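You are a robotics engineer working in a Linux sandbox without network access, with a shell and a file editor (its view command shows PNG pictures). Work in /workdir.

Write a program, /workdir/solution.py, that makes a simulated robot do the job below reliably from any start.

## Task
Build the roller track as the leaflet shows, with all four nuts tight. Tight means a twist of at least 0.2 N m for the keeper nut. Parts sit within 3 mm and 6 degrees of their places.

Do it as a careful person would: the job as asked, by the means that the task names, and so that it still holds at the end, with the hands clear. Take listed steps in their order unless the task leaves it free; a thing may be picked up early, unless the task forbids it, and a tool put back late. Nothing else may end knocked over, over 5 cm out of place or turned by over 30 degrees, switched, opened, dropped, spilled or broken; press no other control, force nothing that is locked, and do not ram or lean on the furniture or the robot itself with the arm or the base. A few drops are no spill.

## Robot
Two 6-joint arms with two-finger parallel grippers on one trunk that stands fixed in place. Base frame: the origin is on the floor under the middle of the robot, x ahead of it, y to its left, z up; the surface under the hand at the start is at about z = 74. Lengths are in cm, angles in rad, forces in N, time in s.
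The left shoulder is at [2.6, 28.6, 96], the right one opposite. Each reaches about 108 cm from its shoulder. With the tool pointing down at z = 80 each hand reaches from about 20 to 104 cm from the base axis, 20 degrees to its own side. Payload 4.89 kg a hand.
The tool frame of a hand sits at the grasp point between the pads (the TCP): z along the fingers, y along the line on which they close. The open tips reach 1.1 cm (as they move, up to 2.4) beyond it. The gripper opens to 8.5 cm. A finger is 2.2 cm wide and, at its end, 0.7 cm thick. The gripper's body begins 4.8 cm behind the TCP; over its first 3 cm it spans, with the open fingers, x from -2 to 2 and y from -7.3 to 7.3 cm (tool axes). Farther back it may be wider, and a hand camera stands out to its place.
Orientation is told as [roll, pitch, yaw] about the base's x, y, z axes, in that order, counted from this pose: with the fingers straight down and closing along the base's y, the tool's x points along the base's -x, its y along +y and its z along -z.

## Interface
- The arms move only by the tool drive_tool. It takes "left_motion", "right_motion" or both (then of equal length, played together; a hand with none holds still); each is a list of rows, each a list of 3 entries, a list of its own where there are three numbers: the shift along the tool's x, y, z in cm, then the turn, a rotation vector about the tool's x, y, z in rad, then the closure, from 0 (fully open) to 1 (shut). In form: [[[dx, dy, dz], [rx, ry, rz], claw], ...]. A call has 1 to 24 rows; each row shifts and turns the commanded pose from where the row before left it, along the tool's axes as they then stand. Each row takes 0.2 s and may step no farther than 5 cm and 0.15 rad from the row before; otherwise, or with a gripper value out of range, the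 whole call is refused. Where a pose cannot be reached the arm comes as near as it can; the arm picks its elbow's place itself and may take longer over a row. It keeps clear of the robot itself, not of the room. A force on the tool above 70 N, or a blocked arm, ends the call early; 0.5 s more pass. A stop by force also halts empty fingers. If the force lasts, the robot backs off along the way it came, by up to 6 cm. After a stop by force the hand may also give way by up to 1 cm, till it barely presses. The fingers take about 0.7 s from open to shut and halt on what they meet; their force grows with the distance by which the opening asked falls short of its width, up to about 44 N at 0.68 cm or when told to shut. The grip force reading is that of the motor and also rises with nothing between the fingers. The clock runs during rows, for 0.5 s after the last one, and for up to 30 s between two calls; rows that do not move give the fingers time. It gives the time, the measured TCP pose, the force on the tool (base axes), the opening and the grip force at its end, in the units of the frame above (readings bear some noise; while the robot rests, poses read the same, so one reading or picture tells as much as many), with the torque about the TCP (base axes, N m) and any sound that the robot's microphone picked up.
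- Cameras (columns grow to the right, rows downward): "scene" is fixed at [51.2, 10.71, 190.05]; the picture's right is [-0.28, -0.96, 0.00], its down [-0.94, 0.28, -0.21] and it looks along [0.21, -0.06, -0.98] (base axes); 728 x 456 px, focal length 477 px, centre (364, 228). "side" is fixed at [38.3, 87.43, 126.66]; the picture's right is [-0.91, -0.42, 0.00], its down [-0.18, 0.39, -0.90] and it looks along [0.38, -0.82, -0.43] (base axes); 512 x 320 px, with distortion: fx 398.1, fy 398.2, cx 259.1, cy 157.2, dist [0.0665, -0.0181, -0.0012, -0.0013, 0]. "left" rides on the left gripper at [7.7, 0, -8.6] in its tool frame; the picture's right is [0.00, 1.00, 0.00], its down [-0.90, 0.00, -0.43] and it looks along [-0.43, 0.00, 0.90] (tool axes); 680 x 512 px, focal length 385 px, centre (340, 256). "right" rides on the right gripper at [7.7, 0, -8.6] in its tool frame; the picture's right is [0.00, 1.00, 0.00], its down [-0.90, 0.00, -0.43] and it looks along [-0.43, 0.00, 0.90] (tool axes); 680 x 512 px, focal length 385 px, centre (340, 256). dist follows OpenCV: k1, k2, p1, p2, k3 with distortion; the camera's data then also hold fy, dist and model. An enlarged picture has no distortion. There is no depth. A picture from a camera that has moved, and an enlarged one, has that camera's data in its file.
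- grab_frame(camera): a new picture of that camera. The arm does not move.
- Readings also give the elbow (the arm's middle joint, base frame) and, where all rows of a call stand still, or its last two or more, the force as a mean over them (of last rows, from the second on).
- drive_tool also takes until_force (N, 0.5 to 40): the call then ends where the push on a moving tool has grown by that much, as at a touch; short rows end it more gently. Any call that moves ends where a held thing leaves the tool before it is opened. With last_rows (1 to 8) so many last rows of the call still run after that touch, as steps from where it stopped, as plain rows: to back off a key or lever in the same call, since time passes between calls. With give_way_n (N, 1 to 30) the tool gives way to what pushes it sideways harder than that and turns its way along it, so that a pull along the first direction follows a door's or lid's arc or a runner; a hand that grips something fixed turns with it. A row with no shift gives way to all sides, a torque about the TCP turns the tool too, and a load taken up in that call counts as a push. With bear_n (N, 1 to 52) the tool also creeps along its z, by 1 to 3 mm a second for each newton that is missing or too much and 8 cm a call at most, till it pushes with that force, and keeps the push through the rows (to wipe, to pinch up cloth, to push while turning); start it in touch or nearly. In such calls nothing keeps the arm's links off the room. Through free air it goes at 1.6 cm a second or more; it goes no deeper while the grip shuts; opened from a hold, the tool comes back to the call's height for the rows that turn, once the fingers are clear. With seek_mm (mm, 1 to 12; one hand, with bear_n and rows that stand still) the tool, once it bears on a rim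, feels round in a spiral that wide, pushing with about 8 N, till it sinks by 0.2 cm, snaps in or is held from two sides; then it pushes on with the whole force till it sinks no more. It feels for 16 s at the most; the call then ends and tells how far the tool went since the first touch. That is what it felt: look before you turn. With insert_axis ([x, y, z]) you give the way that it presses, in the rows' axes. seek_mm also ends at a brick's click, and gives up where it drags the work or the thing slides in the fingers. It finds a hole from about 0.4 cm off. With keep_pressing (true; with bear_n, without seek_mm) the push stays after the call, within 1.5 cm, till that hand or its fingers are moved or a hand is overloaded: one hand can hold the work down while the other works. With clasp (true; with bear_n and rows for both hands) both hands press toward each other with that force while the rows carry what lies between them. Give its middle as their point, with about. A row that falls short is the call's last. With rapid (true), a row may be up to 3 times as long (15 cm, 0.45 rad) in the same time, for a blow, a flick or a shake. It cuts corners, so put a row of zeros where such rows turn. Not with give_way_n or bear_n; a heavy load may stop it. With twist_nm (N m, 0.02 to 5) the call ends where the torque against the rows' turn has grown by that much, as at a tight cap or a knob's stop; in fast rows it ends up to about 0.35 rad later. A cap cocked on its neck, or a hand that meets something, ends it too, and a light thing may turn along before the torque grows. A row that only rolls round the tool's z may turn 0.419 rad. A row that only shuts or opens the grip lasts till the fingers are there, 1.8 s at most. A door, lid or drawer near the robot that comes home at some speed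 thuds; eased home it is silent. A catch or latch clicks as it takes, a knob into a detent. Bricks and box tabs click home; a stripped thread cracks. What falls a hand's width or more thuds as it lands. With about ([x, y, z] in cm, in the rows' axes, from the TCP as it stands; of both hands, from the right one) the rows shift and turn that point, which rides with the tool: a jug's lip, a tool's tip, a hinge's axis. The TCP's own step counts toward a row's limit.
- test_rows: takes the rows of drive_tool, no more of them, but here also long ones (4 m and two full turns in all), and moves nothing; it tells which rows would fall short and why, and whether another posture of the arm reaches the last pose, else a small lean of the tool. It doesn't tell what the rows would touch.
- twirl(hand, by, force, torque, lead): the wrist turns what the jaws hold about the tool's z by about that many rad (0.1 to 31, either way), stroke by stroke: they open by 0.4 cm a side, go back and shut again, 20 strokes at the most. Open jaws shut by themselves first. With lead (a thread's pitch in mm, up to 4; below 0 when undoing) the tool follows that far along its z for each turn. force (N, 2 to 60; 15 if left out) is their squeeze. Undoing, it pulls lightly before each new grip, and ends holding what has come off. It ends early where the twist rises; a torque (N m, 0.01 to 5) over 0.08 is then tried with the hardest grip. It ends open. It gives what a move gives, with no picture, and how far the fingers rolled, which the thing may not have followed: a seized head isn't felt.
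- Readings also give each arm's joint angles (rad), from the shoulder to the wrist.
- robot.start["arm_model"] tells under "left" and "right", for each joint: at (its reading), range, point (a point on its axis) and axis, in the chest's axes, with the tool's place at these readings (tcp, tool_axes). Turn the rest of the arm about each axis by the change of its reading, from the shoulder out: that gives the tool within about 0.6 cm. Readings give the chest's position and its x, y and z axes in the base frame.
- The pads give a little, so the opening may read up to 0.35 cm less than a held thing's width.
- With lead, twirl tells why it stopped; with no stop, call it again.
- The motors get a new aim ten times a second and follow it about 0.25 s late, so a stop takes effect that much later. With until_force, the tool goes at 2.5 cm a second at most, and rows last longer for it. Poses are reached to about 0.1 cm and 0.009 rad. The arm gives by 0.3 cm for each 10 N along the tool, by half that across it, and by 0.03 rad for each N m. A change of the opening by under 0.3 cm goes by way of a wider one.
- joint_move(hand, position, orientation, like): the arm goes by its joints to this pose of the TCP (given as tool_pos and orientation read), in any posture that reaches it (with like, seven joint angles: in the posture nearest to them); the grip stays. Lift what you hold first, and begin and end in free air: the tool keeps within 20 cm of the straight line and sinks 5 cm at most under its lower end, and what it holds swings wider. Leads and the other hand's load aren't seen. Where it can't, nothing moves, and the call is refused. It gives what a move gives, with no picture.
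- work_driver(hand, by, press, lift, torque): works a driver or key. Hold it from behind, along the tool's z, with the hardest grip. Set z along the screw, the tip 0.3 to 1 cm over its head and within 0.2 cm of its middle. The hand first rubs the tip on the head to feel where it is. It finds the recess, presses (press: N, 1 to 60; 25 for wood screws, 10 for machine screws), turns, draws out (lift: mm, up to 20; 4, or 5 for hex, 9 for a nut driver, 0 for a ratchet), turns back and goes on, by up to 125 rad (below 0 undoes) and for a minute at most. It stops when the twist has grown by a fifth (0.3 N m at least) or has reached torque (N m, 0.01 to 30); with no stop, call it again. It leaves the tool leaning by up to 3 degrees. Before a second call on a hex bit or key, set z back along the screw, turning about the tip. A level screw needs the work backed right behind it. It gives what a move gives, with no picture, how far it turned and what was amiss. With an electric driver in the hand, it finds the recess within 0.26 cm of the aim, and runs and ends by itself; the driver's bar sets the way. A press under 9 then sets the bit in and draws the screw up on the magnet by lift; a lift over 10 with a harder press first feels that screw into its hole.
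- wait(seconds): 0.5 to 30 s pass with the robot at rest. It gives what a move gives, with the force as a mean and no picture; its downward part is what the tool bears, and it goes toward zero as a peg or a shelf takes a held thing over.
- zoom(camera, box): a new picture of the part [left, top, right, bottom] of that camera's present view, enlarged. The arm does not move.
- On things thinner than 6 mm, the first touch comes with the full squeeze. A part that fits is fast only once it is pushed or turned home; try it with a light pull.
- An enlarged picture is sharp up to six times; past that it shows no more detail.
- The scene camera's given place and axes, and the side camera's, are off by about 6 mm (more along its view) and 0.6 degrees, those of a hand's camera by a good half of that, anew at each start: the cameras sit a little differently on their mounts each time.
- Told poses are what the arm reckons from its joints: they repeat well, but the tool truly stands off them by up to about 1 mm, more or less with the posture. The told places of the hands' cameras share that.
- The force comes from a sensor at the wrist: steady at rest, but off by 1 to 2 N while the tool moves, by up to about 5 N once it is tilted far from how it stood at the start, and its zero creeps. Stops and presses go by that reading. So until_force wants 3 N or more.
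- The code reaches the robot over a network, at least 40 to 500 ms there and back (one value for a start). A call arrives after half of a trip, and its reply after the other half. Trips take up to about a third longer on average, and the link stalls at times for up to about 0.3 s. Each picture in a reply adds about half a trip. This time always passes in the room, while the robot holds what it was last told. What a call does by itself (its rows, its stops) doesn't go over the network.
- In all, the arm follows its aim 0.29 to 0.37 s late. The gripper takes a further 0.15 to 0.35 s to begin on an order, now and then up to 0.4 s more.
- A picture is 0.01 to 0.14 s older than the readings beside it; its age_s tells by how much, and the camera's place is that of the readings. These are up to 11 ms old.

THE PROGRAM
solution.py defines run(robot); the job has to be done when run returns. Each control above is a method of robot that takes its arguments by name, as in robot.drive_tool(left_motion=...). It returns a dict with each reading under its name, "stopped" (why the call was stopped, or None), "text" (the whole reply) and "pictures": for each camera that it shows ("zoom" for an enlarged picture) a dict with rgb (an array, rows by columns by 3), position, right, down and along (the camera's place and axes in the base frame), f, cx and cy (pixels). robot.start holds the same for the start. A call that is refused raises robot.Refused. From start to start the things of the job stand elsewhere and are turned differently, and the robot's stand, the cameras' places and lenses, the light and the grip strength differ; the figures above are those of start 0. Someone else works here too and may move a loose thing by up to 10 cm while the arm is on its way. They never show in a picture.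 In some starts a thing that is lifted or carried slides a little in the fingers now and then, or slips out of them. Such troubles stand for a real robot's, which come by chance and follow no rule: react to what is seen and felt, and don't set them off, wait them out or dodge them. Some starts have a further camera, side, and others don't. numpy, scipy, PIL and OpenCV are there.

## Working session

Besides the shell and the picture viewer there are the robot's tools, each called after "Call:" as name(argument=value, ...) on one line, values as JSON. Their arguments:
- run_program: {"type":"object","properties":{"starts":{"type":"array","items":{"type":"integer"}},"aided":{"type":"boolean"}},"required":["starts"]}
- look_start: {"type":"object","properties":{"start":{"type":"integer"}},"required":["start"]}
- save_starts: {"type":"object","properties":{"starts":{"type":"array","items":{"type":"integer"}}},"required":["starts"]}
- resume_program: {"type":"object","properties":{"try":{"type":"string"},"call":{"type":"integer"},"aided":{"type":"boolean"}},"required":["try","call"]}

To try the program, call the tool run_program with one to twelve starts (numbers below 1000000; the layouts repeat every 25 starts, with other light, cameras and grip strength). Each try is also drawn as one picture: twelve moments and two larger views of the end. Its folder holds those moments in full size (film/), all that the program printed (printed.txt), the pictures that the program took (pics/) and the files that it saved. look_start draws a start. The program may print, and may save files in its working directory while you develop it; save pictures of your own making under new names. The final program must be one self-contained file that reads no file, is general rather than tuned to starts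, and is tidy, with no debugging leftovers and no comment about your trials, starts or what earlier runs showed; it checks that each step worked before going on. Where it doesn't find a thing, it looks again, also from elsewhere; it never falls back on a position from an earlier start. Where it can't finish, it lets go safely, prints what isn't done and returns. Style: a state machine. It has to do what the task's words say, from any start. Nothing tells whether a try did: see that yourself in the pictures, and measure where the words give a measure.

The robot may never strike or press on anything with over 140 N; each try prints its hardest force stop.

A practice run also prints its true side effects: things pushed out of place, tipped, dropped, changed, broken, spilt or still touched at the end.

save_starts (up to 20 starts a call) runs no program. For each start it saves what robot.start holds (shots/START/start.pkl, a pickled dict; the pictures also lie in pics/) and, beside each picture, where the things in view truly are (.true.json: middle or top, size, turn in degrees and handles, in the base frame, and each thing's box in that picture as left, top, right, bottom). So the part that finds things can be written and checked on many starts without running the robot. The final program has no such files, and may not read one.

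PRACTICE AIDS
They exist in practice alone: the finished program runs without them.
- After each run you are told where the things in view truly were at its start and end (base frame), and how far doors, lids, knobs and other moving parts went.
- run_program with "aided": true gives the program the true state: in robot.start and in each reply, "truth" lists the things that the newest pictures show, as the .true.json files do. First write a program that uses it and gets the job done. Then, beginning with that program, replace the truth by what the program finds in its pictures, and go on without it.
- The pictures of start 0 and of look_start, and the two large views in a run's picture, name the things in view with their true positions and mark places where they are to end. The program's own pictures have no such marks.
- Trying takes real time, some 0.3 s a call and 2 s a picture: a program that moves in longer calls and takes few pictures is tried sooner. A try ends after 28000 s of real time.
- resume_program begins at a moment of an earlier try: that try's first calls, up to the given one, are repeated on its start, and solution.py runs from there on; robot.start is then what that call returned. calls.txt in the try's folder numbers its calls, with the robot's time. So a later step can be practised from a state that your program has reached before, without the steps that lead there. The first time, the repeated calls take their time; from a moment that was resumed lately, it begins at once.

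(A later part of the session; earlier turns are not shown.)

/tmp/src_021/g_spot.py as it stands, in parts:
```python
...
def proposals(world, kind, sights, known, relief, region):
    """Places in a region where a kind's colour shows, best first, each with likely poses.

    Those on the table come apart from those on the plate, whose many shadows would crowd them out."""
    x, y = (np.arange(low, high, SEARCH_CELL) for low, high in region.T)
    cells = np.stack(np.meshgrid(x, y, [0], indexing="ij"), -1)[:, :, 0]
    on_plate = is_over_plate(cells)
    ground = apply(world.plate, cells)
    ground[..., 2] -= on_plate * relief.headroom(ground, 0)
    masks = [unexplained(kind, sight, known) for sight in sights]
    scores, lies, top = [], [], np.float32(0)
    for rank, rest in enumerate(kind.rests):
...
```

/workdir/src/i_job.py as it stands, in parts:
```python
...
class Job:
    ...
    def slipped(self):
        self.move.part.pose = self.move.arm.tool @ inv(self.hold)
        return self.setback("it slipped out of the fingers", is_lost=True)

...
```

Call:
run_program(starts=[246,254,230,231,232,233,234,235,236,237])

```text
start 246: the program ran to its end; ended at 1323 s after 382 calls; force stops 0; side effects: none; picture: runs/021_start246/film.png
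truly, at the start (base frame, cm): bearing block middle [65.5, -13.9, 75.1], turned 23.0 degrees; bearing block middle [89.6, -25.0, 75.1], turned 98.0 degrees; bearing block middle [74.1, -28.8, 75.1], turned -137.0 degrees; bearing block middle [82.1, -22.7, 75.1], turned -111.0 degrees; bearing block middle [79.9, -50.4, 75.1], turned 63.0 degrees; bearing block middle [92.1, -36.0, 75.1], turned 47.0 degrees; track roller middle [80.0, 25.5, 76.4], turned 92.0 degrees; track roller middle [70.1, 42.7, 75.9], turned 29.0 degrees; track roller middle [91.0, 49.4, 75.9], turned -51.0 degrees; keeper bar middle [63.7, 9.0, 74.5], turned 94.0 degrees; guide roller middle [105.4, 16.9, 76.0], turned 178.0 degrees; keeper bar middle [74.0, -6.5, 74.5], turned -92.0 degrees; guide roller middle [67.2, 30.4, 76.0], turned -174.0 degrees; length stop middle [76.2, -36.8, 77.7], turned 99.0 degrees; keeper nut middle [81.5, -42.9, 74.8], turned -66.0 degrees; keeper nut middle [95.3, -6.7, 74.8], turned -109.0 degrees
truly, at the end (base frame, cm): bearing block middle [91.4, 7.5, 77.9], turned 90.0 degrees; bearing block middle [78.6, -7.5, 77.9], turned -89.0 degrees; bearing block middle [78.6, 7.5, 77.9], turned -90.0 degrees; bearing block middle [91.4, 0.0, 77.9], turned -90.0 degrees; bearing block middle [78.6, 0.0, 77.9], turned 90.0 degrees; bearing block middle [91.4, -7.5, 77.9], turned 90.0 degrees; track roller middle [85.0, 7.5, 78.4], turned 90.0 degrees; track roller middle [85.0, 0.1, 78.4], turned 90.0 degrees; track roller middle [85.0, -7.4, 78.4], turned -90.0 degrees; keeper bar middle [91.4, 0.1, 79.5], turned 90.0 degrees; guide roller middle [81.6, 16.5, 80.0], turned -166.0 degrees; keeper bar middle [78.6, 0.0, 79.5], turned 90.0 degrees; guide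 roller middle [88.4, 16.5, 80.0], turned 171.0 degrees; length stop middle [85.0, -16.2, 78.7], turned 89.0 degrees; keeper nut middle [91.4, -12.0, 80.7], turned -124.0 degrees; keeper nut middle [91.4, 12.0, 80.7], turned -49.0 degrees
 | slips 0
clock 1322.9 calls 382 placed 18

start 254: the program ran to its end; ended at 1622 s after 433 calls; force stops 0; side effects: none; picture: runs/021_start254/film.png
truly, at the start (base frame, cm): bearing block middle [38.1, -62.6, 75.1], turned 23.0 degrees; bearing block middle [52.6, -83.6, 75.1], turned 28.0 degrees; bearing block middle [46.7, -79.1, 75.1], turned 26.0 degrees; bearing block middle [31.6, -82.4, 75.1], turned -15.0 degrees; bearing block middle [41.1, -67.9, 75.1], turned -34.0 degrees; bearing block middle [33.7, -74.6, 75.1], turned -92.0 degrees; track roller middle [93.9, -42.9, 75.9], turned 50.0 degrees; track roller middle [102.0, -33.5, 75.9], turned -68.0 degrees; track roller middle [84.5, -16.8, 75.9], turned -87.0 degrees; keeper bar middle [50.9, -43.4, 74.5], turned -132.0 degrees; guide roller middle [66.1, -29.4, 76.0], turned 99.0 degrees; keeper bar middle [57.5, -45.4, 74.5], turned -137.0 degrees; guide roller middle [70.8, -24.0, 76.0], turned -147.0 degrees; length stop middle [46.2, -65.1, 77.7], turned -100.0 degrees; keeper nut middle [38.8, -55.2, 74.8], turned -180.0 degrees; keeper nut middle [30.8, -70.4, 74.8], turned -154.0 degrees
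truly, at the end (base frame, cm): bearing block middle [66.4, -62.9, 77.9], turned 45.0 degrees; bearing block middle [62.7, -48.5, 77.9], turned 45.0 degrees; bearing block middle [57.4, -53.8, 77.9], turned 45.0 degrees; bearing block middle [68.0, -43.2, 77.9], turned 45.0 degrees; bearing block middle [77.0, -52.2, 77.9], turned 45.0 degrees; bearing block middle [71.7, -57.6, 77.9], turned -135.0 degrees; track roller middle [62.0, -58.3, 78.4], turned 45.0 degrees; track roller middle [72.4, -47.7, 78.4], turned -135.0 degrees; track roller middle [67.1, -53.0, 78.4], turned -135.0 degrees; keeper bar middle [71.7, -57.6, 79.5], turned -135.0 degrees; guide roller middle [81.3, -43.7, 80.0], turned 85.0 degrees; keeper bar middle [62.6, -48.4, 79.5], turned -135.0 degrees; guide roller middle [76.4, -38.9, 80.0], turned -162.0 degrees; length stop middle [55.8, -64.5, 78.7], turned -135.0 degrees; keeper nut middle [54.2, -57.0, 80.7], turned -158.0 degrees; keeper nut middle [80.2, -49.0, 80.7], turned -101.0 degrees
1567 length stop: to be taken afresh | slips 2
clock 1622.0 calls 433 placed 18

start 230: the program ran to its end; ended at 1358 s after 362 calls; force stops 0; side effects: none; picture: runs/021_start230/film.png
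truly, at the start (base frame, cm): bearing block middle [104.8, -35.4, 75.1], turned -138.0 degrees; bearing block middle [81.5, -36.9, 75.1], turned -91.0 degrees; bearing block middle [91.9, -34.3, 75.1], turned -47.0 degrees; bearing block middle [95.3, -15.6, 75.1], turned 84.0 degrees; bearing block middle [74.0, -26.2, 75.1], turned 118.0 degrees; bearing block middle [68.2, -45.0, 75.1], turned -138.0 degrees; track roller middle [86.0, 22.2, 76.6], turned -26.0 degrees; track roller middle [86.5, 32.9, 76.7], turned -90.0 degrees; track roller middle [68.7, 45.2, 75.9], turned -132.0 degrees; keeper bar middle [65.4, 19.3, 74.5], turned 86.0 degrees; guide roller middle [102.8, 37.1, 76.0], turned 37.0 degrees; keeper bar middle [70.6, -5.2, 74.5], turned -91.0 degrees; guide roller middle [93.0, 45.5, 76.0], turned -10.0 degrees; length stop middle [91.6, -41.7, 77.7], turned -20.0 degrees; keeper nut middle [65.6, -37.7, 74.8], turned 86.0 degrees; keeper nut middle [96.6, -21.8, 74.8], turned 116.0 degrees
truly, at the end (base frame, cm): bearing block middle [78.6, 0.0, 77.9], turned -90.0 degrees; bearing block middle [91.4, -7.5, 77.9], turned -90.0 degrees; bearing block middle [78.6, 7.5, 77.9], turned -90.0 degrees; bearing block middle [91.4, 0.0, 77.9], turned 90.0 degrees; bearing block middle [91.4, 7.5, 77.9], turned 90.0 degrees; bearing block middle [78.6, -7.5, 77.9], turned -90.0 degrees; track roller middle [84.9, -7.6, 78.4], turned -90.0 degrees; track roller middle [85.0, 0.0, 78.4], turned -90.0 degrees; track roller middle [85.1, 7.6, 78.4], turned -90.0 degrees; keeper bar middle [78.6, -0.1, 79.5], turned 90.0 degrees; guide roller middle [81.6, 16.5, 80.0], turned 80.0 degrees; keeper bar middle [91.3, 0.1, 79.5], turned -90.0 degrees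; guide roller middle [88.4, 16.5, 80.0], turned -18.0 degrees; length stop middle [85.0, -16.2, 78.7], turned -90.0 degrees; keeper nut middle [91.4, -12.0, 80.7], turned 30.0 degrees; keeper nut middle [78.6, -12.0, 80.7], turned 131.0 degrees
 | slips 1
clock 1358.2 calls 362 placed 18

start 231: the program ran to its end; ended at 1340 s after 364 calls; force stops 0; side effects: none; picture: runs/021_start231/film.png
truly, at the start (base frame, cm): bearing block middle [68.9, -59.7, 75.1], turned -115.0 degrees; bearing block middle [69.2, -30.8, 75.1], turned 107.0 degrees; bearing block middle [76.2, -31.9, 75.1], turned 107.0 degrees; bearing block middle [84.0, -29.1, 75.1], turned 143.0 degrees; bearing block middle [96.8, -8.0, 75.1], turned -76.0 degrees; bearing block middle [96.8, -41.9, 75.1], turned -53.0 degrees; track roller middle [71.9, 22.0, 75.9], turned -89.0 degrees; track roller middle [102.6, 30.3, 75.9], turned 170.0 degrees; track roller middle [89.3, 46.8, 75.9], turned -134.0 degrees; keeper bar middle [65.6, -1.5, 74.5], turned -91.0 degrees; guide roller middle [100.1, 5.7, 76.0], turned 78.0 degrees; keeper bar middle [71.7, -3.1, 74.5], turned -90.0 degrees; guide roller middle [76.0, 28.2, 76.0], turned 62.0 degrees; length stop middle [88.7, -39.2, 77.7], turned 77.0 degrees; keeper nut middle [70.6, -49.5, 74.8], turned -9.0 degrees; keeper nut middle [67.6, -37.4, 74.8], turned -21.0 degrees
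truly, at the end (base frame, cm): bearing block middle [78.6, -5.0, 77.9], turned -90.0 degrees; bearing block middle [78.6, 2.5, 77.9], turned 90.0 degrees; bearing block middle [91.4, -5.0, 77.9], turned 91.0 degrees; bearing block middle [91.4, -12.5, 77.9], turned 90.0 degrees; bearing block middle [91.4, 2.5, 77.9], turned -90.0 degrees; bearing block middle [78.6, -12.5, 77.9], turned -90.0 degrees; track roller middle [85.1, -12.5, 78.4], turned -90.0 degrees; track roller middle [85.0, 2.5, 78.4], turned 90.0 degrees; track roller middle [85.0, -5.0, 78.4], turned -90.0 degrees; keeper bar middle [78.6, -5.0, 79.5], turned -90.0 degrees; guide roller middle [81.6, 11.5, 80.0], turned 138.0 degrees; keeper bar middle [91.4, -5.0, 79.5], turned -90.0 degrees; guide roller middle [88.4, 11.5, 80.0], turned 47.0 degrees; length stop middle [85.0, -21.2, 78.7], turned 90.0 degrees; keeper nut middle [78.6, -17.0, 80.7], turned 21.0 degrees; keeper nut middle [78.6, 7.0, 80.7], turned -81.0 degrees
 | slips 0
clock 1340.2 calls 364 placed 18

start 232: the program ran to its end; ended at 1610 s after 489 calls; force stops 0; side effects: none; picture: runs/021_start232/film.png
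truly, at the start (base frame, cm): bearing block middle [77.5, -45.1, 75.1], turned 158.0 degrees; bearing block middle [75.3, -36.7, 75.1], turned 151.0 degrees; bearing block middle [67.3, -20.7, 75.1], turned 57.0 degrees; bearing block middle [97.2, -6.3, 75.1], turned -173.0 degrees; bearing block middle [100.3, -20.3, 75.1], turned 110.0 degrees; bearing block middle [61.5, -19.1, 75.1], turned -175.0 degrees; track roller middle [74.6, 19.9, 75.9], turned -172.0 degrees; track roller middle [86.7, 27.4, 76.2], turned -5.0 degrees; track roller middle [71.7, 31.5, 75.9], turned 83.0 degrees; keeper bar middle [64.9, 6.1, 74.5], turned -86.0 degrees; guide roller middle [107.2, 20.2, 76.0], turned 124.0 degrees; keeper bar middle [71.4, -3.0, 74.5], turned 80.0 degrees; guide roller middle [66.7, 46.5, 76.0], turned -47.0 degrees; length stop middle [85.6, -24.0, 77.7], turned 66.0 degrees; keeper nut middle [77.2, -32.2, 74.8], turned -1.0 degrees; keeper nut middle [99.6, -13.2, 74.8], turned 162.0 degrees
truly, at the end (base frame, cm): bearing block middle [78.6, 7.5, 77.9], turned 90.0 degrees; bearing block middle [78.6, 0.0, 77.9], turned -90.0 degrees; bearing block middle [91.4, 7.5, 77.9], turned 90.0 degrees; bearing block middle [78.6, -7.5, 77.9], turned -90.0 degrees; bearing block middle [91.4, -7.5, 77.9], turned 90.0 degrees; track roller middle [85.0, -7.5, 78.4], turned 90.0 degrees; track roller middle [85.0, 7.5, 78.4], turned -90.0 degrees; track roller middle [85.0, -0.1, 78.4], turned 90.0 degrees; keeper bar middle [91.4, 0.0, 79.5], turned -90.0 degrees; guide roller middle [81.6, 16.5, 80.0], turned 138.0 degrees; keeper bar middle [78.6, 0.0, 79.5], turned 90.0 degrees; guide roller middle [88.4, 16.5, 80.0], turned -77.0 degrees;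 length stop middle [85.0, -16.2, 78.7], turned 90.0 degrees; keeper nut middle [78.6, 12.0, 80.7], turned -86.0 degrees; keeper nut middle [91.4, 12.0, 80.7], turned -144.0 degrees; keeper nut middle [91.4, -12.0, 80.7], turned -39.0 degrees
184 bearing block: the fingers missed it | slips 5
clock 1609.8 calls 489 placed 18

start 233: the program ran to its end; ended at 1640 s after 480 calls; force stops 0; side effects: none; picture: runs/021_start233/film.png
truly, at the start (base frame, cm): bearing block middle [70.0, -61.6, 75.1], turned -2.0 degrees; bearing block middle [72.0, -44.7, 75.1], turned -7.0 degrees; bearing block middle [105.9, -39.8, 75.1], turned 175.0 degrees; bearing block middle [80.9, -53.8, 75.1], turned 166.0 degrees; bearing block middle [66.3, -68.6, 75.1], turned -26.0 degrees; bearing block middle [81.7, -46.7, 75.1], turned -111.0 degrees; track roller middle [69.6, 17.6, 75.9], turned -85.0 degrees; track roller middle [70.1, 4.4, 75.9], turned 110.0 degrees; track roller middle [76.2, 32.5, 75.9], turned -159.0 degrees; keeper bar middle [63.5, -19.1, 74.5], turned -85.0 degrees; guide roller middle [93.8, 8.9, 76.0], turned -28.0 degrees; keeper bar middle [71.0, -17.9, 74.5], turned -97.0 degrees; guide roller middle [87.8, 0.9, 76.0], turned -22.0 degrees; length stop middle [86.6, -62.7, 77.7], turned 35.0 degrees; keeper nut middle [91.5, -56.7, 74.8], turned -110.0 degrees; keeper nut middle [89.5, -71.5, 74.8], turned -180.0 degrees
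truly, at the end (base frame, cm): bearing block middle [78.6, -27.5, 77.9], turned 91.0 degrees; bearing block middle [78.6, -12.5, 77.9], turned -90.0 degrees; bearing block middle [78.6, -20.0, 77.9], turned -90.0 degrees; bearing block middle [91.4, -27.5, 77.9], turned -90.0 degrees; bearing block middle [91.4, -20.0, 77.9], turned 90.0 degrees; bearing block middle [91.4, -12.5, 77.9], turned -90.0 degrees; track roller middle [85.0, -20.0, 78.4], turned -90.0 degrees; track roller middle [85.0, -27.5, 78.4], turned 90.0 degrees; track roller middle [84.8, -12.5, 78.4], turned -90.0 degrees; keeper bar middle [78.7, -20.0, 79.5], turned -90.0 degrees; guide roller middle [81.6, -3.5, 80.0], turned 32.0 degrees; keeper bar middle [91.5, -20.0, 79.5], turned -90.0 degrees; guide roller middle [88.4, -3.5, 80.0], turned -83.0 degrees; length stop middle [85.0, -36.2, 78.7], turned 90.0 degrees; keeper nut middle [78.6, -32.0, 80.7], turned -76.0 degrees; keeper nut middle [91.4, -32.0, 80.7], turned -53.0 degrees
145 bearing block: the fingers missed it | slips 2
clock 1639.8 calls 480 placed 18

start 234: the program ran to its end; ended at 1406 s after 362 calls; force stops 0; side effects: none; picture: runs/021_start234/film.png
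truly, at the start (base frame, cm): bearing block middle [98.1, 0.1, 75.1], turned 173.0 degrees; bearing block middle [71.6, -37.5, 75.1], turned -27.0 degrees; bearing block middle [100.0, -23.6, 75.1], turned 75.0 degrees; bearing block middle [79.5, -33.0, 75.1], turned 15.0 degrees; bearing block middle [66.1, -30.8, 75.1], turned -122.0 degrees; bearing block middle [98.3, -5.3, 75.1], turned 85.0 degrees; track roller middle [102.5, 8.9, 75.9], turned 151.0 degrees; track roller middle [71.8, 35.3, 75.9], turned -72.0 degrees; track roller middle [94.9, 38.2, 75.9], turned -168.0 degrees; keeper bar middle [65.5, 10.8, 74.5], turned -95.0 degrees; guide roller middle [74.4, 23.7, 76.0], turned 3.0 degrees; keeper bar middle [70.8, -6.7, 74.5], turned -90.0 degrees; guide roller middle [92.0, 50.4, 76.0], turned -15.0 degrees; length stop middle [72.5, -26.6, 77.7], turned -11.0 degrees; keeper nut middle [85.3, -46.4, 74.8], turned 92.0 degrees; keeper nut middle [86.3, -26.7, 74.8], turned -60.0 degrees
truly, at the end (base frame, cm): bearing block middle [78.6, 0.0, 77.9], turned 90.0 degrees; bearing block middle [78.6, 7.5, 77.9], turned -90.0 degrees; bearing block middle [91.4, 7.5, 77.9], turned 90.0 degrees; bearing block middle [91.4, -7.5, 77.9], turned 90.0 degrees; bearing block middle [91.4, 0.0, 77.9], turned -90.0 degrees; bearing block middle [78.6, -7.5, 77.9], turned 90.0 degrees; track roller middle [84.9, 7.5, 78.4], turned 90.0 degrees; track roller middle [85.1, -7.5, 78.4], turned -90.0 degrees; track roller middle [85.1, 0.0, 78.4], turned -90.0 degrees; keeper bar middle [78.6, 0.0, 79.5], turned -90.0 degrees; guide roller middle [88.4, 16.5, 80.0], turned -12.0 degrees; keeper bar middle [91.3, 0.1, 79.5], turned -90.0 degrees; guide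 roller middle [81.6, 16.5, 80.0], turned -45.0 degrees; length stop middle [85.0, -16.2, 78.7], turned -90.0 degrees; keeper nut middle [78.6, -12.0, 80.7], turned 126.0 degrees; keeper nut middle [78.6, 12.0, 80.7], turned -136.0 degrees
 | slips 0
clock 1405.4 calls 362 placed 18

start 235: the program ran to its end; ended at 1349 s after 388 calls; force stops 0; side effects: none; picture: runs/021_start235/film.png
truly, at the start (base frame, cm): bearing block middle [92.2, -27.6, 75.1], turned 156.0 degrees; bearing block middle [68.2, -43.6, 75.1], turned 93.0 degrees; bearing block middle [87.2, -57.2, 75.1], turned 93.0 degrees; bearing block middle [99.1, -1.1, 75.1], turned -29.0 degrees; bearing block middle [78.5, -39.4, 75.1], turned -110.0 degrees; bearing block middle [80.2, -34.9, 75.1], turned -153.0 degrees; track roller middle [66.8, 27.9, 75.9], turned -21.0 degrees; track roller middle [67.8, 7.7, 75.9], turned 19.0 degrees; track roller middle [89.6, 41.0, 75.9], turned 135.0 degrees; keeper bar middle [63.7, -5.2, 74.5], turned -95.0 degrees; guide roller middle [95.9, 18.7, 76.0], turned -6.0 degrees; keeper bar middle [75.3, 17.5, 74.5], turned -98.0 degrees; guide roller middle [100.3, 13.4, 76.0], turned 123.0 degrees; length stop middle [102.1, -38.3, 77.7], turned 77.0 degrees; keeper nut middle [65.8, -25.6, 74.8], turned 24.0 degrees; keeper nut middle [70.2, -11.5, 74.8], turned -174.0 degrees
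truly, at the end (base frame, cm): bearing block middle [91.4, 2.5, 77.9], turned 91.0 degrees; bearing block middle [78.6, 2.5, 77.9], turned 90.0 degrees; bearing block middle [78.6, -5.0, 77.9], turned -90.0 degrees; bearing block middle [78.6, -12.5, 77.9], turned -90.0 degrees; bearing block middle [91.4, -12.5, 77.9], turned -90.0 degrees; bearing block middle [91.4, -5.0, 77.9], turned -90.0 degrees; track roller middle [84.9, -12.6, 78.4], turned -90.0 degrees; track roller middle [85.0, 2.5, 78.4], turned 90.0 degrees; track roller middle [85.1, -5.0, 78.4], turned -90.0 degrees; keeper bar middle [91.3, -5.0, 79.5], turned -90.0 degrees; guide roller middle [81.6, 11.5, 80.0], turned 39.0 degrees; keeper bar middle [78.7, -4.9, 79.5], turned -90.0 degrees; guide roller middle [88.4, 11.5, 80.0], turned 123.0 degrees; length stop middle [85.0, -21.2, 78.7], turned 91.0 degrees; keeper nut middle [91.4, -17.0, 80.7], turned -49.0 degrees; keeper nut middle [91.4, 7.0, 80.7], turned 145.0 degrees
263 bearing block: the fingers missed it | slips 0
clock 1349.4 calls 388 placed 18

start 236: the program ran to its end; ended at 1911 s after 628 calls; force stops 0; side effects: none; picture: runs/021_start236/film.png
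truly, at the start (base frame, cm): bearing block middle [68.9, -32.4, 75.1], turned 31.0 degrees; bearing block middle [83.7, -28.3, 75.1], turned -109.0 degrees; bearing block middle [66.8, -44.6, 75.1], turned 170.0 degrees; bearing block middle [88.2, -44.9, 75.1], turned -120.0 degrees; bearing block middle [98.7, -16.0, 75.1], turned 153.0 degrees; bearing block middle [70.7, -17.5, 75.1], turned 170.0 degrees; track roller middle [70.5, 45.2, 75.9], turned -43.0 degrees; track roller middle [86.5, 13.5, 76.9], turned 19.0 degrees; track roller middle [94.4, 46.9, 75.9], turned -71.0 degrees; keeper bar middle [66.0, 4.6, 74.5], turned 105.0 degrees; guide roller middle [106.8, 34.3, 76.0], turned -79.0 degrees; keeper bar middle [73.3, 16.7, 74.5], turned -88.0 degrees; guide roller middle [75.9, 34.3, 76.0], turned -106.0 degrees; length stop middle [93.0, -22.1, 77.7], turned 68.0 degrees; keeper nut middle [102.5, -34.5, 74.8], turned -4.0 degrees; keeper nut middle [75.7, -28.4, 74.8], turned -14.0 degrees
truly, at the end (base frame, cm): bearing block middle [78.6, 7.5, 77.9], turned 90.0 degrees; bearing block middle [91.4, 0.0, 77.9], turned -90.0 degrees; bearing block middle [78.6, -7.5, 77.9], turned -90.0 degrees; bearing block middle [91.4, -7.5, 77.9], turned -90.0 degrees; bearing block middle [78.6, 0.0, 77.9], turned 90.0 degrees; bearing block middle [91.4, 7.5, 77.9], turned 90.0 degrees; track roller middle [85.0, 0.0, 78.4], turned -90.0 degrees; track roller middle [85.1, 7.5, 78.4], turned 90.0 degrees; track roller middle [85.0, -7.5, 78.4], turned -90.0 degrees; keeper bar middle [91.4, 0.1, 79.5], turned 90.0 degrees; guide roller middle [81.6, 16.5, 80.0], turned -79.0 degrees; keeper bar middle [78.5, 0.1, 79.5], turned -90.0 degrees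; guide roller middle [88.4, 16.5, 80.0], turned -120.0 degrees; length stop middle [85.0, -16.2, 78.7], turned 89.0 degrees; keeper nut middle [91.4, 12.0, 80.7], turned 174.0 degrees; keeper nut middle [91.4, -12.0, 80.7], turned -90.0 degrees
146 bearing block: the fingers missed it | slips 4
clock 1910.6 calls 628 placed 18

start 237: the program ran to its end; ended at 1386 s after 376 calls; force stops 0; side effects: none; picture: runs/021_start237/film.png
truly, at the start (base frame, cm): bearing block middle [98.6, 2.0, 75.1], turned -117.0 degrees; bearing block middle [80.8, -42.1, 75.1], turned 32.0 degrees; bearing block middle [88.4, -23.0, 75.1], turned -104.0 degrees; bearing block middle [74.7, -46.4, 75.1], turned 30.0 degrees; bearing block middle [99.5, -36.8, 75.1], turned 70.0 degrees; bearing block middle [72.3, -39.3, 75.1], turned 150.0 degrees; track roller middle [72.6, 15.5, 76.4], turned -83.0 degrees; track roller middle [73.7, 33.8, 75.9], turned 166.0 degrees; track roller middle [85.4, 16.1, 76.9], turned -14.0 degrees; keeper bar middle [64.7, -5.3, 74.5], turned 81.0 degrees; guide roller middle [66.3, 33.5, 76.0], turned -145.0 degrees; keeper bar middle [71.5, 0.0, 74.5], turned -90.0 degrees; guide roller middle [65.8, 25.4, 76.0], turned 57.0 degrees; length stop middle [82.5, -23.6, 77.7], turned -143.0 degrees; keeper nut middle [89.6, -47.7, 74.8], turned -113.0 degrees; keeper nut middle [77.5, -29.1, 74.8], turned 143.0 degrees
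truly, at the end (base frame, cm): bearing block middle [78.6, 0.0, 77.9], turned -90.0 degrees; bearing block middle [91.4, 0.0, 77.9], turned 91.0 degrees; bearing block middle [91.4, -7.5, 77.9], turned -90.0 degrees; bearing block middle [78.6, -7.5, 77.9], turned 90.0 degrees; bearing block middle [91.4, 7.5, 77.9], turned 90.0 degrees; bearing block middle [78.6, 7.5, 77.9], turned 90.0 degrees; track roller middle [85.0, -7.5, 78.4], turned -90.0 degrees; track roller middle [85.0, 0.1, 78.4], turned 90.0 degrees; track roller middle [85.1, 7.5, 78.4], turned -90.0 degrees; keeper bar middle [78.6, 0.0, 79.5], turned 90.0 degrees; guide roller middle [81.6, 16.5, 80.0], turned -159.0 degrees; keeper bar middle [91.4, 0.0, 79.5], turned -90.0 degrees; guide roller middle [88.4, 16.5, 80.0], turned 42.0 degrees; length stop middle [85.0, -16.2, 78.7], turned -90.0 degrees; keeper nut middle [78.6, -12.0, 80.7], turned -78.0 degrees; keeper nut middle [78.6, 12.0, 80.7], turned 76.0 degrees
 | slips 0
clock 1386.2 calls 376 placed 18
```

```bash
cd /workdir/dev; timeout 100 python l5.py '021*'; for s in 232 236 254; do echo == $s; grep '^\*' ../runs/021_start$s/trace.txt | cut -c3- | tr '\n' ';' | sed 's/bearing //g; s/keeper //g; s/track //g; s/it slipped out of the fingers/SLIP/g; s/ on the table//g'; echo; done; cat ../src/g_spot.py | sed -n 215,404p
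```

```text
10
[]
== 232
72 found 18 parts;131 block in place;166 block in place;184 block: the fingers missed it;233 block in place;250 block: SLIP;294 block in place;309 block: SLIP;358 block in place;385 block set down;411 block in place;448 roller in place;482 roller in place;514 roller in place;540 bar: SLIP;577 bar: SLIP;627 bar in place;640 bar: SLIP;684 bar in place;885 nut in place;1077 nut in place;1264 nut in place;1286 nut set down;1488 nut in place;1517 guide roller in place;1544 guide roller in place;1601 length stop in place;
== 236
69 found 18 parts;128 block in place;146 block: the fingers missed it;191 block in place;224 block in place;251 block in place;281 block in place;294 block: SLIP;328 block dragged clear;357 block: SLIP;418 block set down;454 block in place;496 roller in place;528 roller in place;554 roller set down;581 roller in place;617 bar in place;651 bar in place;857 nut in place;1050 nut in place;1063 nut: SLIP;1102 nut set down;1122 nut: SLIP;1244 nut set down;1273 nut set down;1461 nut in place;1495 nut set down;1526 nut set down;1575 nut set down;1599 nut set down;1788 nut in place;1817 guide roller in place;1850 guide roller in place;1902 length stop in place;
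== 254
76 found 18 parts;142 bar set down;183 block in place;199 block: SLIP;247 block in place;263 block: SLIP;307 block in place;339 block in place;368 block in place;396 block set down;424 block in place;458 roller in place;486 roller in place;515 roller in place;552 bar in place;584 bar in place;780 nut in place;1079 nut in place;1279 nut in place;1304 nut set down;1494 nut in place;1521 guide roller in place;1546 guide roller in place;1567 length stop: to be taken afresh;1583 length stop set down;1612 length stop in place;
def yellow_depth(world, sight, bars):
    """For each pixel, about how many cm it lies inside a patch of a bar's colour; nought where that can't be told."""
    yellow = cv2.morphologyEx(np.uint8(colours(world, sight)[BAR] > 110), cv2.MORPH_CLOSE, np.ones((13, 13)))
    inside, outside = (cv2.distanceTransform(mask, cv2.DIST_L2, 3) for mask in (yellow, 1 - yellow))
    return np.clip((inside - outside) / (sight.f / 27), -0.6, 1) * (1 - sight.cover(sight.blockers + bars, 3))


def trace_bar(world, sights, bars):
    """The pose of the line in space that runs through most yellow, apart from the given bars, or None.

    A population of lines, each given by its two ends, is bred towards it."""
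    rng = np.random.default_rng(0)
    fields = [(sight, yellow_depth(world, sight, bars)) for sight in sights]
    seeds = [(sight, np.argwhere(field > 0.25)[:, ::-1]) for sight, field in fields]
    lines = [sight.onto(rng.choice(pixels, (1500, 2)), world.plate[2, 3] + rng.uniform(0.5, 8, (1500, 2, 1)))
             for sight, pixels in seeds if len(pixels) > 100]
    if len(lines) < 2:
        return None
    lines = np.vstack(lines)
    for noise in np.geomspace(1, 0.03, 40):
        lines[..., 2] = np.clip(lines[..., 2], world.plate[2, 3] + 0.4, world.plate[2, 3] + 14)
        along = unit(lines[:, 1] - lines[:, 0])
        along *= np.sign(along @ along[0])[:, None]
        points = lines.mean(1)[:, None] + np.linspace(-12.9, 12.9, 18)[:, None] * along[:, None]
        views = [(sight.project(points), sight, field) for sight, field in fields]
        scores = sum((sample(field, pixels) * sight.frames(pixels)).sum(1) for pixels, sight, field in views)
        fittest = points[np.argsort(-scores)[:60]][:, [0, -1]]
        a, b, c = rng.choice(fittest, (3, 300))
        lines = np.vstack([fittest, a + 0.6 * (b - c) + rng.normal(0, noise, a.shape)])
    along = unit(lines[0, 1] - lines[0, 0])
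    across = unit(np.cross(along, Z))
    return pose(lines[0].mean(0), np.transpose([across, along, np.cross(across, along)]))


def examine_bars(world, sights, known, relief):
    """Credibilities and poses of bars, which may lie flat, lean on something or stand on edge."""
    others = world.fixtures() + [part.body for part in known]
    bars = [body for body in others if body[0] is BAR.shape]
    while (traced := trace_bar(world, sights, bars)) is not None:
        views = clearest(sights, BAR, traced, others, 3)
        starts = [relief.lay(BAR, pose(traced[:3, 3], swing(traced[:3, 2], Z) @ traced[:3, :3]))]
        starts += [traced @ turn(roll * Y) for roll in np.arange(-2, 4) * np.pi / 6]
        fits = [refit(world, BAR, T, views, others, 0.5) for T in starts]
        rated = [rate(world, BAR, T, sights, others, relief) for T in fits]
        merit, T = best((merit - 0.05 * (k > 0), T) for k, (merit, T) in enumerate(rated))
        bars.append((BAR.shape, T if merit > LIKELY else traced))
        yield merit, T


def spot(world, kind, sights, wanted, region, without=()):
    """Credibilities and poses of up to so many parts of a kind that the pictures show, other than the known ones."""
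    known = [part for part in world.parts if part not in without]
    relief = Relief(world.plate, [body for body in world.bodies(without) if body[0] is not LEAFLET])
    found, doubtful = [], []

    def is_lacking():
        return len(distinct(kind, [entry for entry in found if entry[0] > SURE])) < wanted

    for zone, count in zip(proposals(world, kind, sights, known, relief, region), (2 * wanted + 5, 20)):
        tried = []
        for guesses in zone[:count]:
            if is_lacking():
                found.append(examine(world, kind, guesses, sights, known, relief))
                tried.append(found[-1])
        doubtful += [T for merit, T in tried if merit < SURE][:wanted + 1]
        doubtful += [T for merit, T in ranked(tried[wanted + 1:]) if FAINT < merit < SURE][:2]
    if kind is BAR:
        found += itertools.islice(examine_bars(world, sights, known, relief), wanted + 1)
    elif len(sights) > 1:
        for T in doubtful:
            if is_lacking():
                found.append(examine_askew(world, kind, T, sights, known, relief))
    return distinct(kind, found)[:wanted]


def distinct(kind, found):
    """Finds in the order of their credibility, less those that a better one overlaps."""
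    kept = []
    for merit, T in ranked(found):
        if not overlaps(kind, T, [(kind.shape, other) for _, other in kept]):
            kept.append((merit, T))
    return kept


def around(world, place, reach):
    """The region of the table about a place."""
    return np.clip(apply(inv(world.plate), place)[:2] + np.array([[-reach], [reach]]), *TABLE_TOP)


def realign(world, sight, others):
    """Corrects a picture's camera by the plate's edges in it. Returns where the plate stands by the arm's readings."""
    plate = fit(PLATE, world.plate, [sight], (0.2, 0.2, 0.1, 0.003, 0.003, 0.005), 0.25, None, others)
    sight.camera = world.plate @ inv(plate) @ sight.camera
    sight.blockers = [(shape, world.plate @ inv(plate) @ T) for shape, T in sight.blockers]
    return plate


def showing(sights, kind, T, others, share):
    """The pictures that would show so much of a part."""
    return [sight for sight in sights if sight.sees(apply(T, kind.skin[:60]) + 0.3 * Z, others).mean() > share]


def examine_seat(world, kind, seat, sights, without=()):
    """The credibility and the pose of a part that is in a seat, or clearly caught on the way into it."""
    seated, others = world.seat_pose(kind, seat), world.bodies(without)
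    views = clearest(sights, kind, seated, others, 2)
    tries = []
    for rise in np.arange(0, kind.entry, 0.45):
        T = fit(kind.shape, shifted(seated, rise * Z), views, (0.05, 0.05, 0.03, 3e-3, 3e-3, 0.015), 0.15, None, others)
        merit = credibility(world, kind, T, views, others)
        tries.append((merit - 0.15 * (rise > 0), merit, T))
    return best(tries)[1:]


def is_seated(world, kind, seat, sights, without=()):
    merit, T = examine_seat(world, kind, seat, sights, without)
    return merit > LIKELY and kind.apart(world.seat_pose(kind, seat), T)[0] < IN_PLACE


def recognise(world, part, sights):
    """Finds a loose part again, where it was or near by; tells whether it did."""
    kind, others = part.kind, world.bodies([part])
    if part.stud is not None:
        merit, part.pose = examine_seat(world, kind, part.stud, sights, [part])
        return merit > FAIR
    views = clearest(sights, kind, part.pose, others, 3)
    T = refit(world, kind, part.pose, views, others, 0.35)
    tries = [(credibility(world, kind, T, views, others) + 0.05, T)]
    if tries[0][0] < SURE + 0.1:
        for _, T in spot(world, kind, sights, 1, around(world, part.place, 10 + kind.half.max()), [part]):
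            merit = credibility(world, kind, T, clearest(sights, kind, T, others, 3), others)
            tries.append((merit - 0.15 * ramp(norm(T[:3, 3] - part.place), 1, 2), T))
    merit, part.pose = best(tries)
    return merit > LIKELY - world.lenience


def adopt(world, kind, sights):
    """Takes note of missing parts that turn out to be in or on a seat."""
    for seat in world.free_seats(kind):
        T = world.seat_pose(kind, seat)
        views = showing(sights, kind, T, world.bodies(), 0.4)
        if world.missing(kind) and views and not any(norm(part.place - T[:3, 3]) < 1.5 for part in world.loose(kind)):
            merit, seen = examine_seat(world, kind, seat, views)
            if merit > SURE:
                part = Part(kind, seen)
                if kind is NUT:
                    part.stud = seat
                elif kind.apart(T, seen)[0] < IN_PLACE:
                    part.pose, part.seat = T, seat
                world.parts.append(part)


def gather(world, sights, region, least):
    """Looks for the missing parts in a region, and takes note of the finds that have at least so much credibility."""
    for kind in (BAR, STOP, ROLLER, BLOCK, GUIDE, NUT):
        adopt(world, kind, sights)
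        if world.missing(kind):
            found = spot(world, kind, sights, world.missing(kind), region)
            world.parts += [Part(kind, T) for merit, T in found if merit > least]
            world.leads[kind] = next((Part(kind, T) for merit, T in found if 0.1 < merit <= least), None)


def review(world, sights, region, least):
    """Brings the parts in a region up to date with new pictures; first the missing ones, which may hide others."""
    earlier = world.loose()
    gather(world, sights, region, least)
    for part in earlier:
        near = (abs(apply(inv(world.plate), part.place)[:2] - region.mean(0)) < np.diff(region, axis=0) / 2).all()
        views = showing(sights, part.kind, part.pose, world.bodies([part]), 0.7)
        if near and views and not recognise(world, part, views):
            world.parts.remove(part)
    if not set(earlier) <= set(world.parts):
        gather(world, sights, region, least)


def fit_held(kind, hold, sight, others):
    """The pose of a part between the fingers, where it may have slid or turned, and its support."""
    expected, axes = sight.tool @ inv(hold), sight.tool[:3, :3]
    steady = fit(kind.shape, expected, [sight], (0.2, 0.1, 0.05, 0.01, 0.01, 0.03), 0.2, axes, others)
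    pads = shifted(sight.tool, 1.5 * axes[:, 2])
    tries = [lock_on(kind.shape, pads @ turn(angle * Y) @ inv(pads) @ expected, [sight],
                     grid(1.2, 0.1, axes[:, 0], axes[:, 2]), others) for angle in np.arange(-8, 9) * 0.05]
    starts = [steady] + [T for _, T in ranked(tries)[:2]]
    slid = [fit(kind.shape, T, [sight], (0.5, 0.1, 0.5, 0.02, 0.1, 0.03), 0.2, axes, others) for T in starts]
    fits = []
    for T in (steady, *slid):
        shown = support(kind.shape, T, [sight], others, 0.03)
        doubt = 0.1 * (T is not steady) + 0.7 * angle_between(T, expected) + 0.1 * abs((T - expected)[:3, 3] @ axes[:, 0])
        fits.append((shown - doubt, shown, T))
    return best(fits)[1:]
```

```bash
cd /workdir/dev; export OPENBLAS_NUM_THREADS=1; A=""; B=""; for s in 101 102; do for n in 0 2 4 5 7 8 9 11 14 16 17 19; do A="$A $n:$((s+n*7))"; B="$B $n:$((s+500+n*7))"; done; done; (timeout 560 python dry.py $A > /tmp/a.txt 2>&1 &); timeout 560 python dry.py $B > /tmp/b.txt 2>&1; sleep 10; cat /tmp/a.txt /tmp/b.txt | grep -c "^[0-9]*:"; grep -h "NO\|DRAG\|Error" /tmp/a.txt /tmp/b.txt | cut -c1-260
```

```text
48
2:115 bar>DRAG[-2. -0.]r c6.7 t14/14 r0 | bar>Noner c9.6 t22/23 r3 | nut>Noner c6.1 t15/15 r3 | 13s
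2:616 blo>0l c7.7 t30/30 r1 | bar>DRAG[-3. -3.]r c6.7 t14/14 r0 | nut>Noner c5.9 t15/15 r3 | 13s
```

```bash
cd /workdir; cat dev/x2.py; sed -n 80,130p dev/trace.py
```

```text
_carry=Job.carry
_drops=collections.Counter(); _rng=[]
_P={BLOCK:(0.25,2),ROLLER:(0.3,1),BAR:(0.6,4),NUT:(0.5,3),GUIDE:(0.6,2),STOP:(0.6,2)}
def carry(self):
    if not _rng: _rng.append(np.random.default_rng(int(abs(self.readings['right_tool_pos'][0]+self.world.plate[0,3])*1e4)))
    rng=_rng[0]; move=self.move; kind=move.part.kind; arm=move.arm
    if rng.random()<_P[kind][0] and _drops[kind]<_P[kind][1]:
        poses=route(self.world,arm,self.target@self.hold,apply(inv(self.hold),kind.skin[:150]))
        if poses and len(poses)>6:
            for o in self.arms:
                if o is not arm: self.park(o)
            k=int(rng.integers(3,len(poses)+1)); _drops[kind]+=1
            if k>18: arm.drive(poses[:k-10]); poses=poses[k-10:]; k=10
            poses=(poses+[poses[-1]]*4)[:k+3]; rows=[]
            for i,T in enumerate(poses):
                step,arm.aim=inv(arm.aim)@T,T
                rows.append([step[:3,3].tolist(),rotvec(step).tolist(),1.0 if i<k-1 else 1-(move.width+1.5)/8.5])
            arm.take_in(self.robot.drive_tool(**{arm.side+'_motion':rows}),False)
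            arm.set_fingers(0); log('    DROP',kind.name,_f(apply(inv(self.world.plate),arm.tool[:3,3]),0))
            return self.slipped()
    return _carry(self)
Job.carry=carry
    for a, v in zip(job.arms, d['arms']): _, a.mount, a.tint, a.home, a.keep_off, a.claw = v
    job.hold, job.goal, job.target = d['hold'], d['goal'], d['target']; job.inspected, hint, job.tries = d['counts']; job.stray = None if hint is None else Part(K[d['move'][1]], pose(hint))
    for p, v in zip(w.parts, d['studs']): p.stud = v
    if d['move']:
        side, name, T, *rest = d['move']
        part = next((p for p in w.parts if p.kind.name == name and np.allclose(p.pose, T)), None) or Part(K[name], T)
        job.move = Move(0, next(a for a in job.arms if a.side == side), part, *rest[:5])
RESUME = None
STOP_AT = None
def run(robot):
    spy = _Spy(robot); states = []
    if RESUME:
        past = pickle.load(open(f'/workdir/runs/{RESUME[0]}/states.pkl', 'rb'))
        name, d = [(name, d) for n, name, d in past['states'] if n == RESUME[1]][0]
        spy.start = {**past['start'], **{k: v for k, v in robot.start.items() if k != 'pictures'}}; spy.n = RESUME[1]
    job = Job(spy); state = job.locate
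    if RESUME:
        _restore(job, d); state = getattr(job, name)
    try:
        while state:
            m = job.move
            log(f'[{spy.n}] {state.__name__}' + (f' {m.part.kind.name} {_f(m.part.place, 1)} -> {m.seat} {m.arm.side} cost {m.cost:.1f} w {m.width} room {m.room} tilt {math.degrees(math.acos(min(1, -m.pick[2, 2]))):.0f}/{math.degrees(math.acos(min(1, -m.goal[2, 2]))):.0f} hold {_f(job.hold[:3, 3])}' if state.__name__ == 'approach' else ''))
            states.append((spy.n, state.__name__, _dump(job)))
            if STOP_AT and STOP_AT(job, state.__name__): break
            state = state()
    except Exception:
        log(traceback.format_exc()); print(traceback.format_exc()[-600:])
    pickle.dump(dict(states=states, replies=_replies, looks=_looks, truths=_truths, events=_events, start={k: v for k, v in spy.start.items()}), open('states.pkl', 'wb'))
    print('; '.join(i for i in _issues if 'slipped' not in i)[:330], '| slips', sum('slipped' in i for i in _issues))
    print('clock', job.readings['clock'], 'calls', spy.n, 'placed', sum(p.seat is not None for p in job.world.parts))
    import resource; log('MB', resource.getrusage(resource.RUSAGE_SELF).ru_maxrss // 1000, 'cpu', time.process_time())
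```

```bash
cd /workdir; sed -e 's/^_P=.*/_P={BLOCK:(0,0),ROLLER:(0,0),BAR:(0.85,6),NUT:(0,0),GUIDE:(0,0),STOP:(0,0)}/' -e 's/poses=(poses+\[poses\[-1\]\]\*4)\[:k+3\]; rows=\[\]/poses=(poses+[poses[-1]]*4)[:k+3]; rows=[]; loose=1.5 if rng.random()<0.5 else -0.03/' -e 's/1-(move.width+1.5)\/8.5\])/1-(move.width+loose)\/8.5])/' -e 's/            arm.set_fingers(0); log/            arm.set_fingers(move.width+1.5); arm.set_fingers(0); log/' dev/x2.py > dev/x3.py; cat src/*.py dev/trace.py dev/x3.py > solution.py; echo "STOP_AT=lambda job,name: job.inspected>=3" >> solution.py; python -c "import ast;ast.parse(open('solution.py').read())"; tail -18 solution.py
```

```text
    rng=_rng[0]; move=self.move; kind=move.part.kind; arm=move.arm
    if rng.random()<_P[kind][0] and _drops[kind]<_P[kind][1]:
        poses=route(self.world,arm,self.target@self.hold,apply(inv(self.hold),kind.skin[:150]))
        if poses and len(poses)>6:
            for o in self.arms:
                if o is not arm: self.park(o)
            k=int(rng.integers(3,len(poses)+1)); _drops[kind]+=1
            if k>18: arm.drive(poses[:k-10]); poses=poses[k-10:]; k=10
            poses=(poses+[poses[-1]]*4)[:k+3]; rows=[]; loose=1.5 if rng.random()<0.5 else -0.03
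            for i,T in enumerate(poses):
                step,arm.aim=inv(arm.aim)@T,T
                rows.append([step[:3,3].tolist(),rotvec(step).tolist(),1.0 if i<k-1 else 1-(move.width+loose)/8.5])
            arm.take_in(self.robot.drive_tool(**{arm.side+'_motion':rows}),False)
            arm.set_fingers(move.width+1.5); arm.set_fingers(0); log('    DROP',kind.name,_f(apply(inv(self.world.plate),arm.tool[:3,3]),0))
            return self.slipped()
    return _carry(self)
Job.carry=carry
STOP_AT=lambda job,name: job.inspected>=3
```

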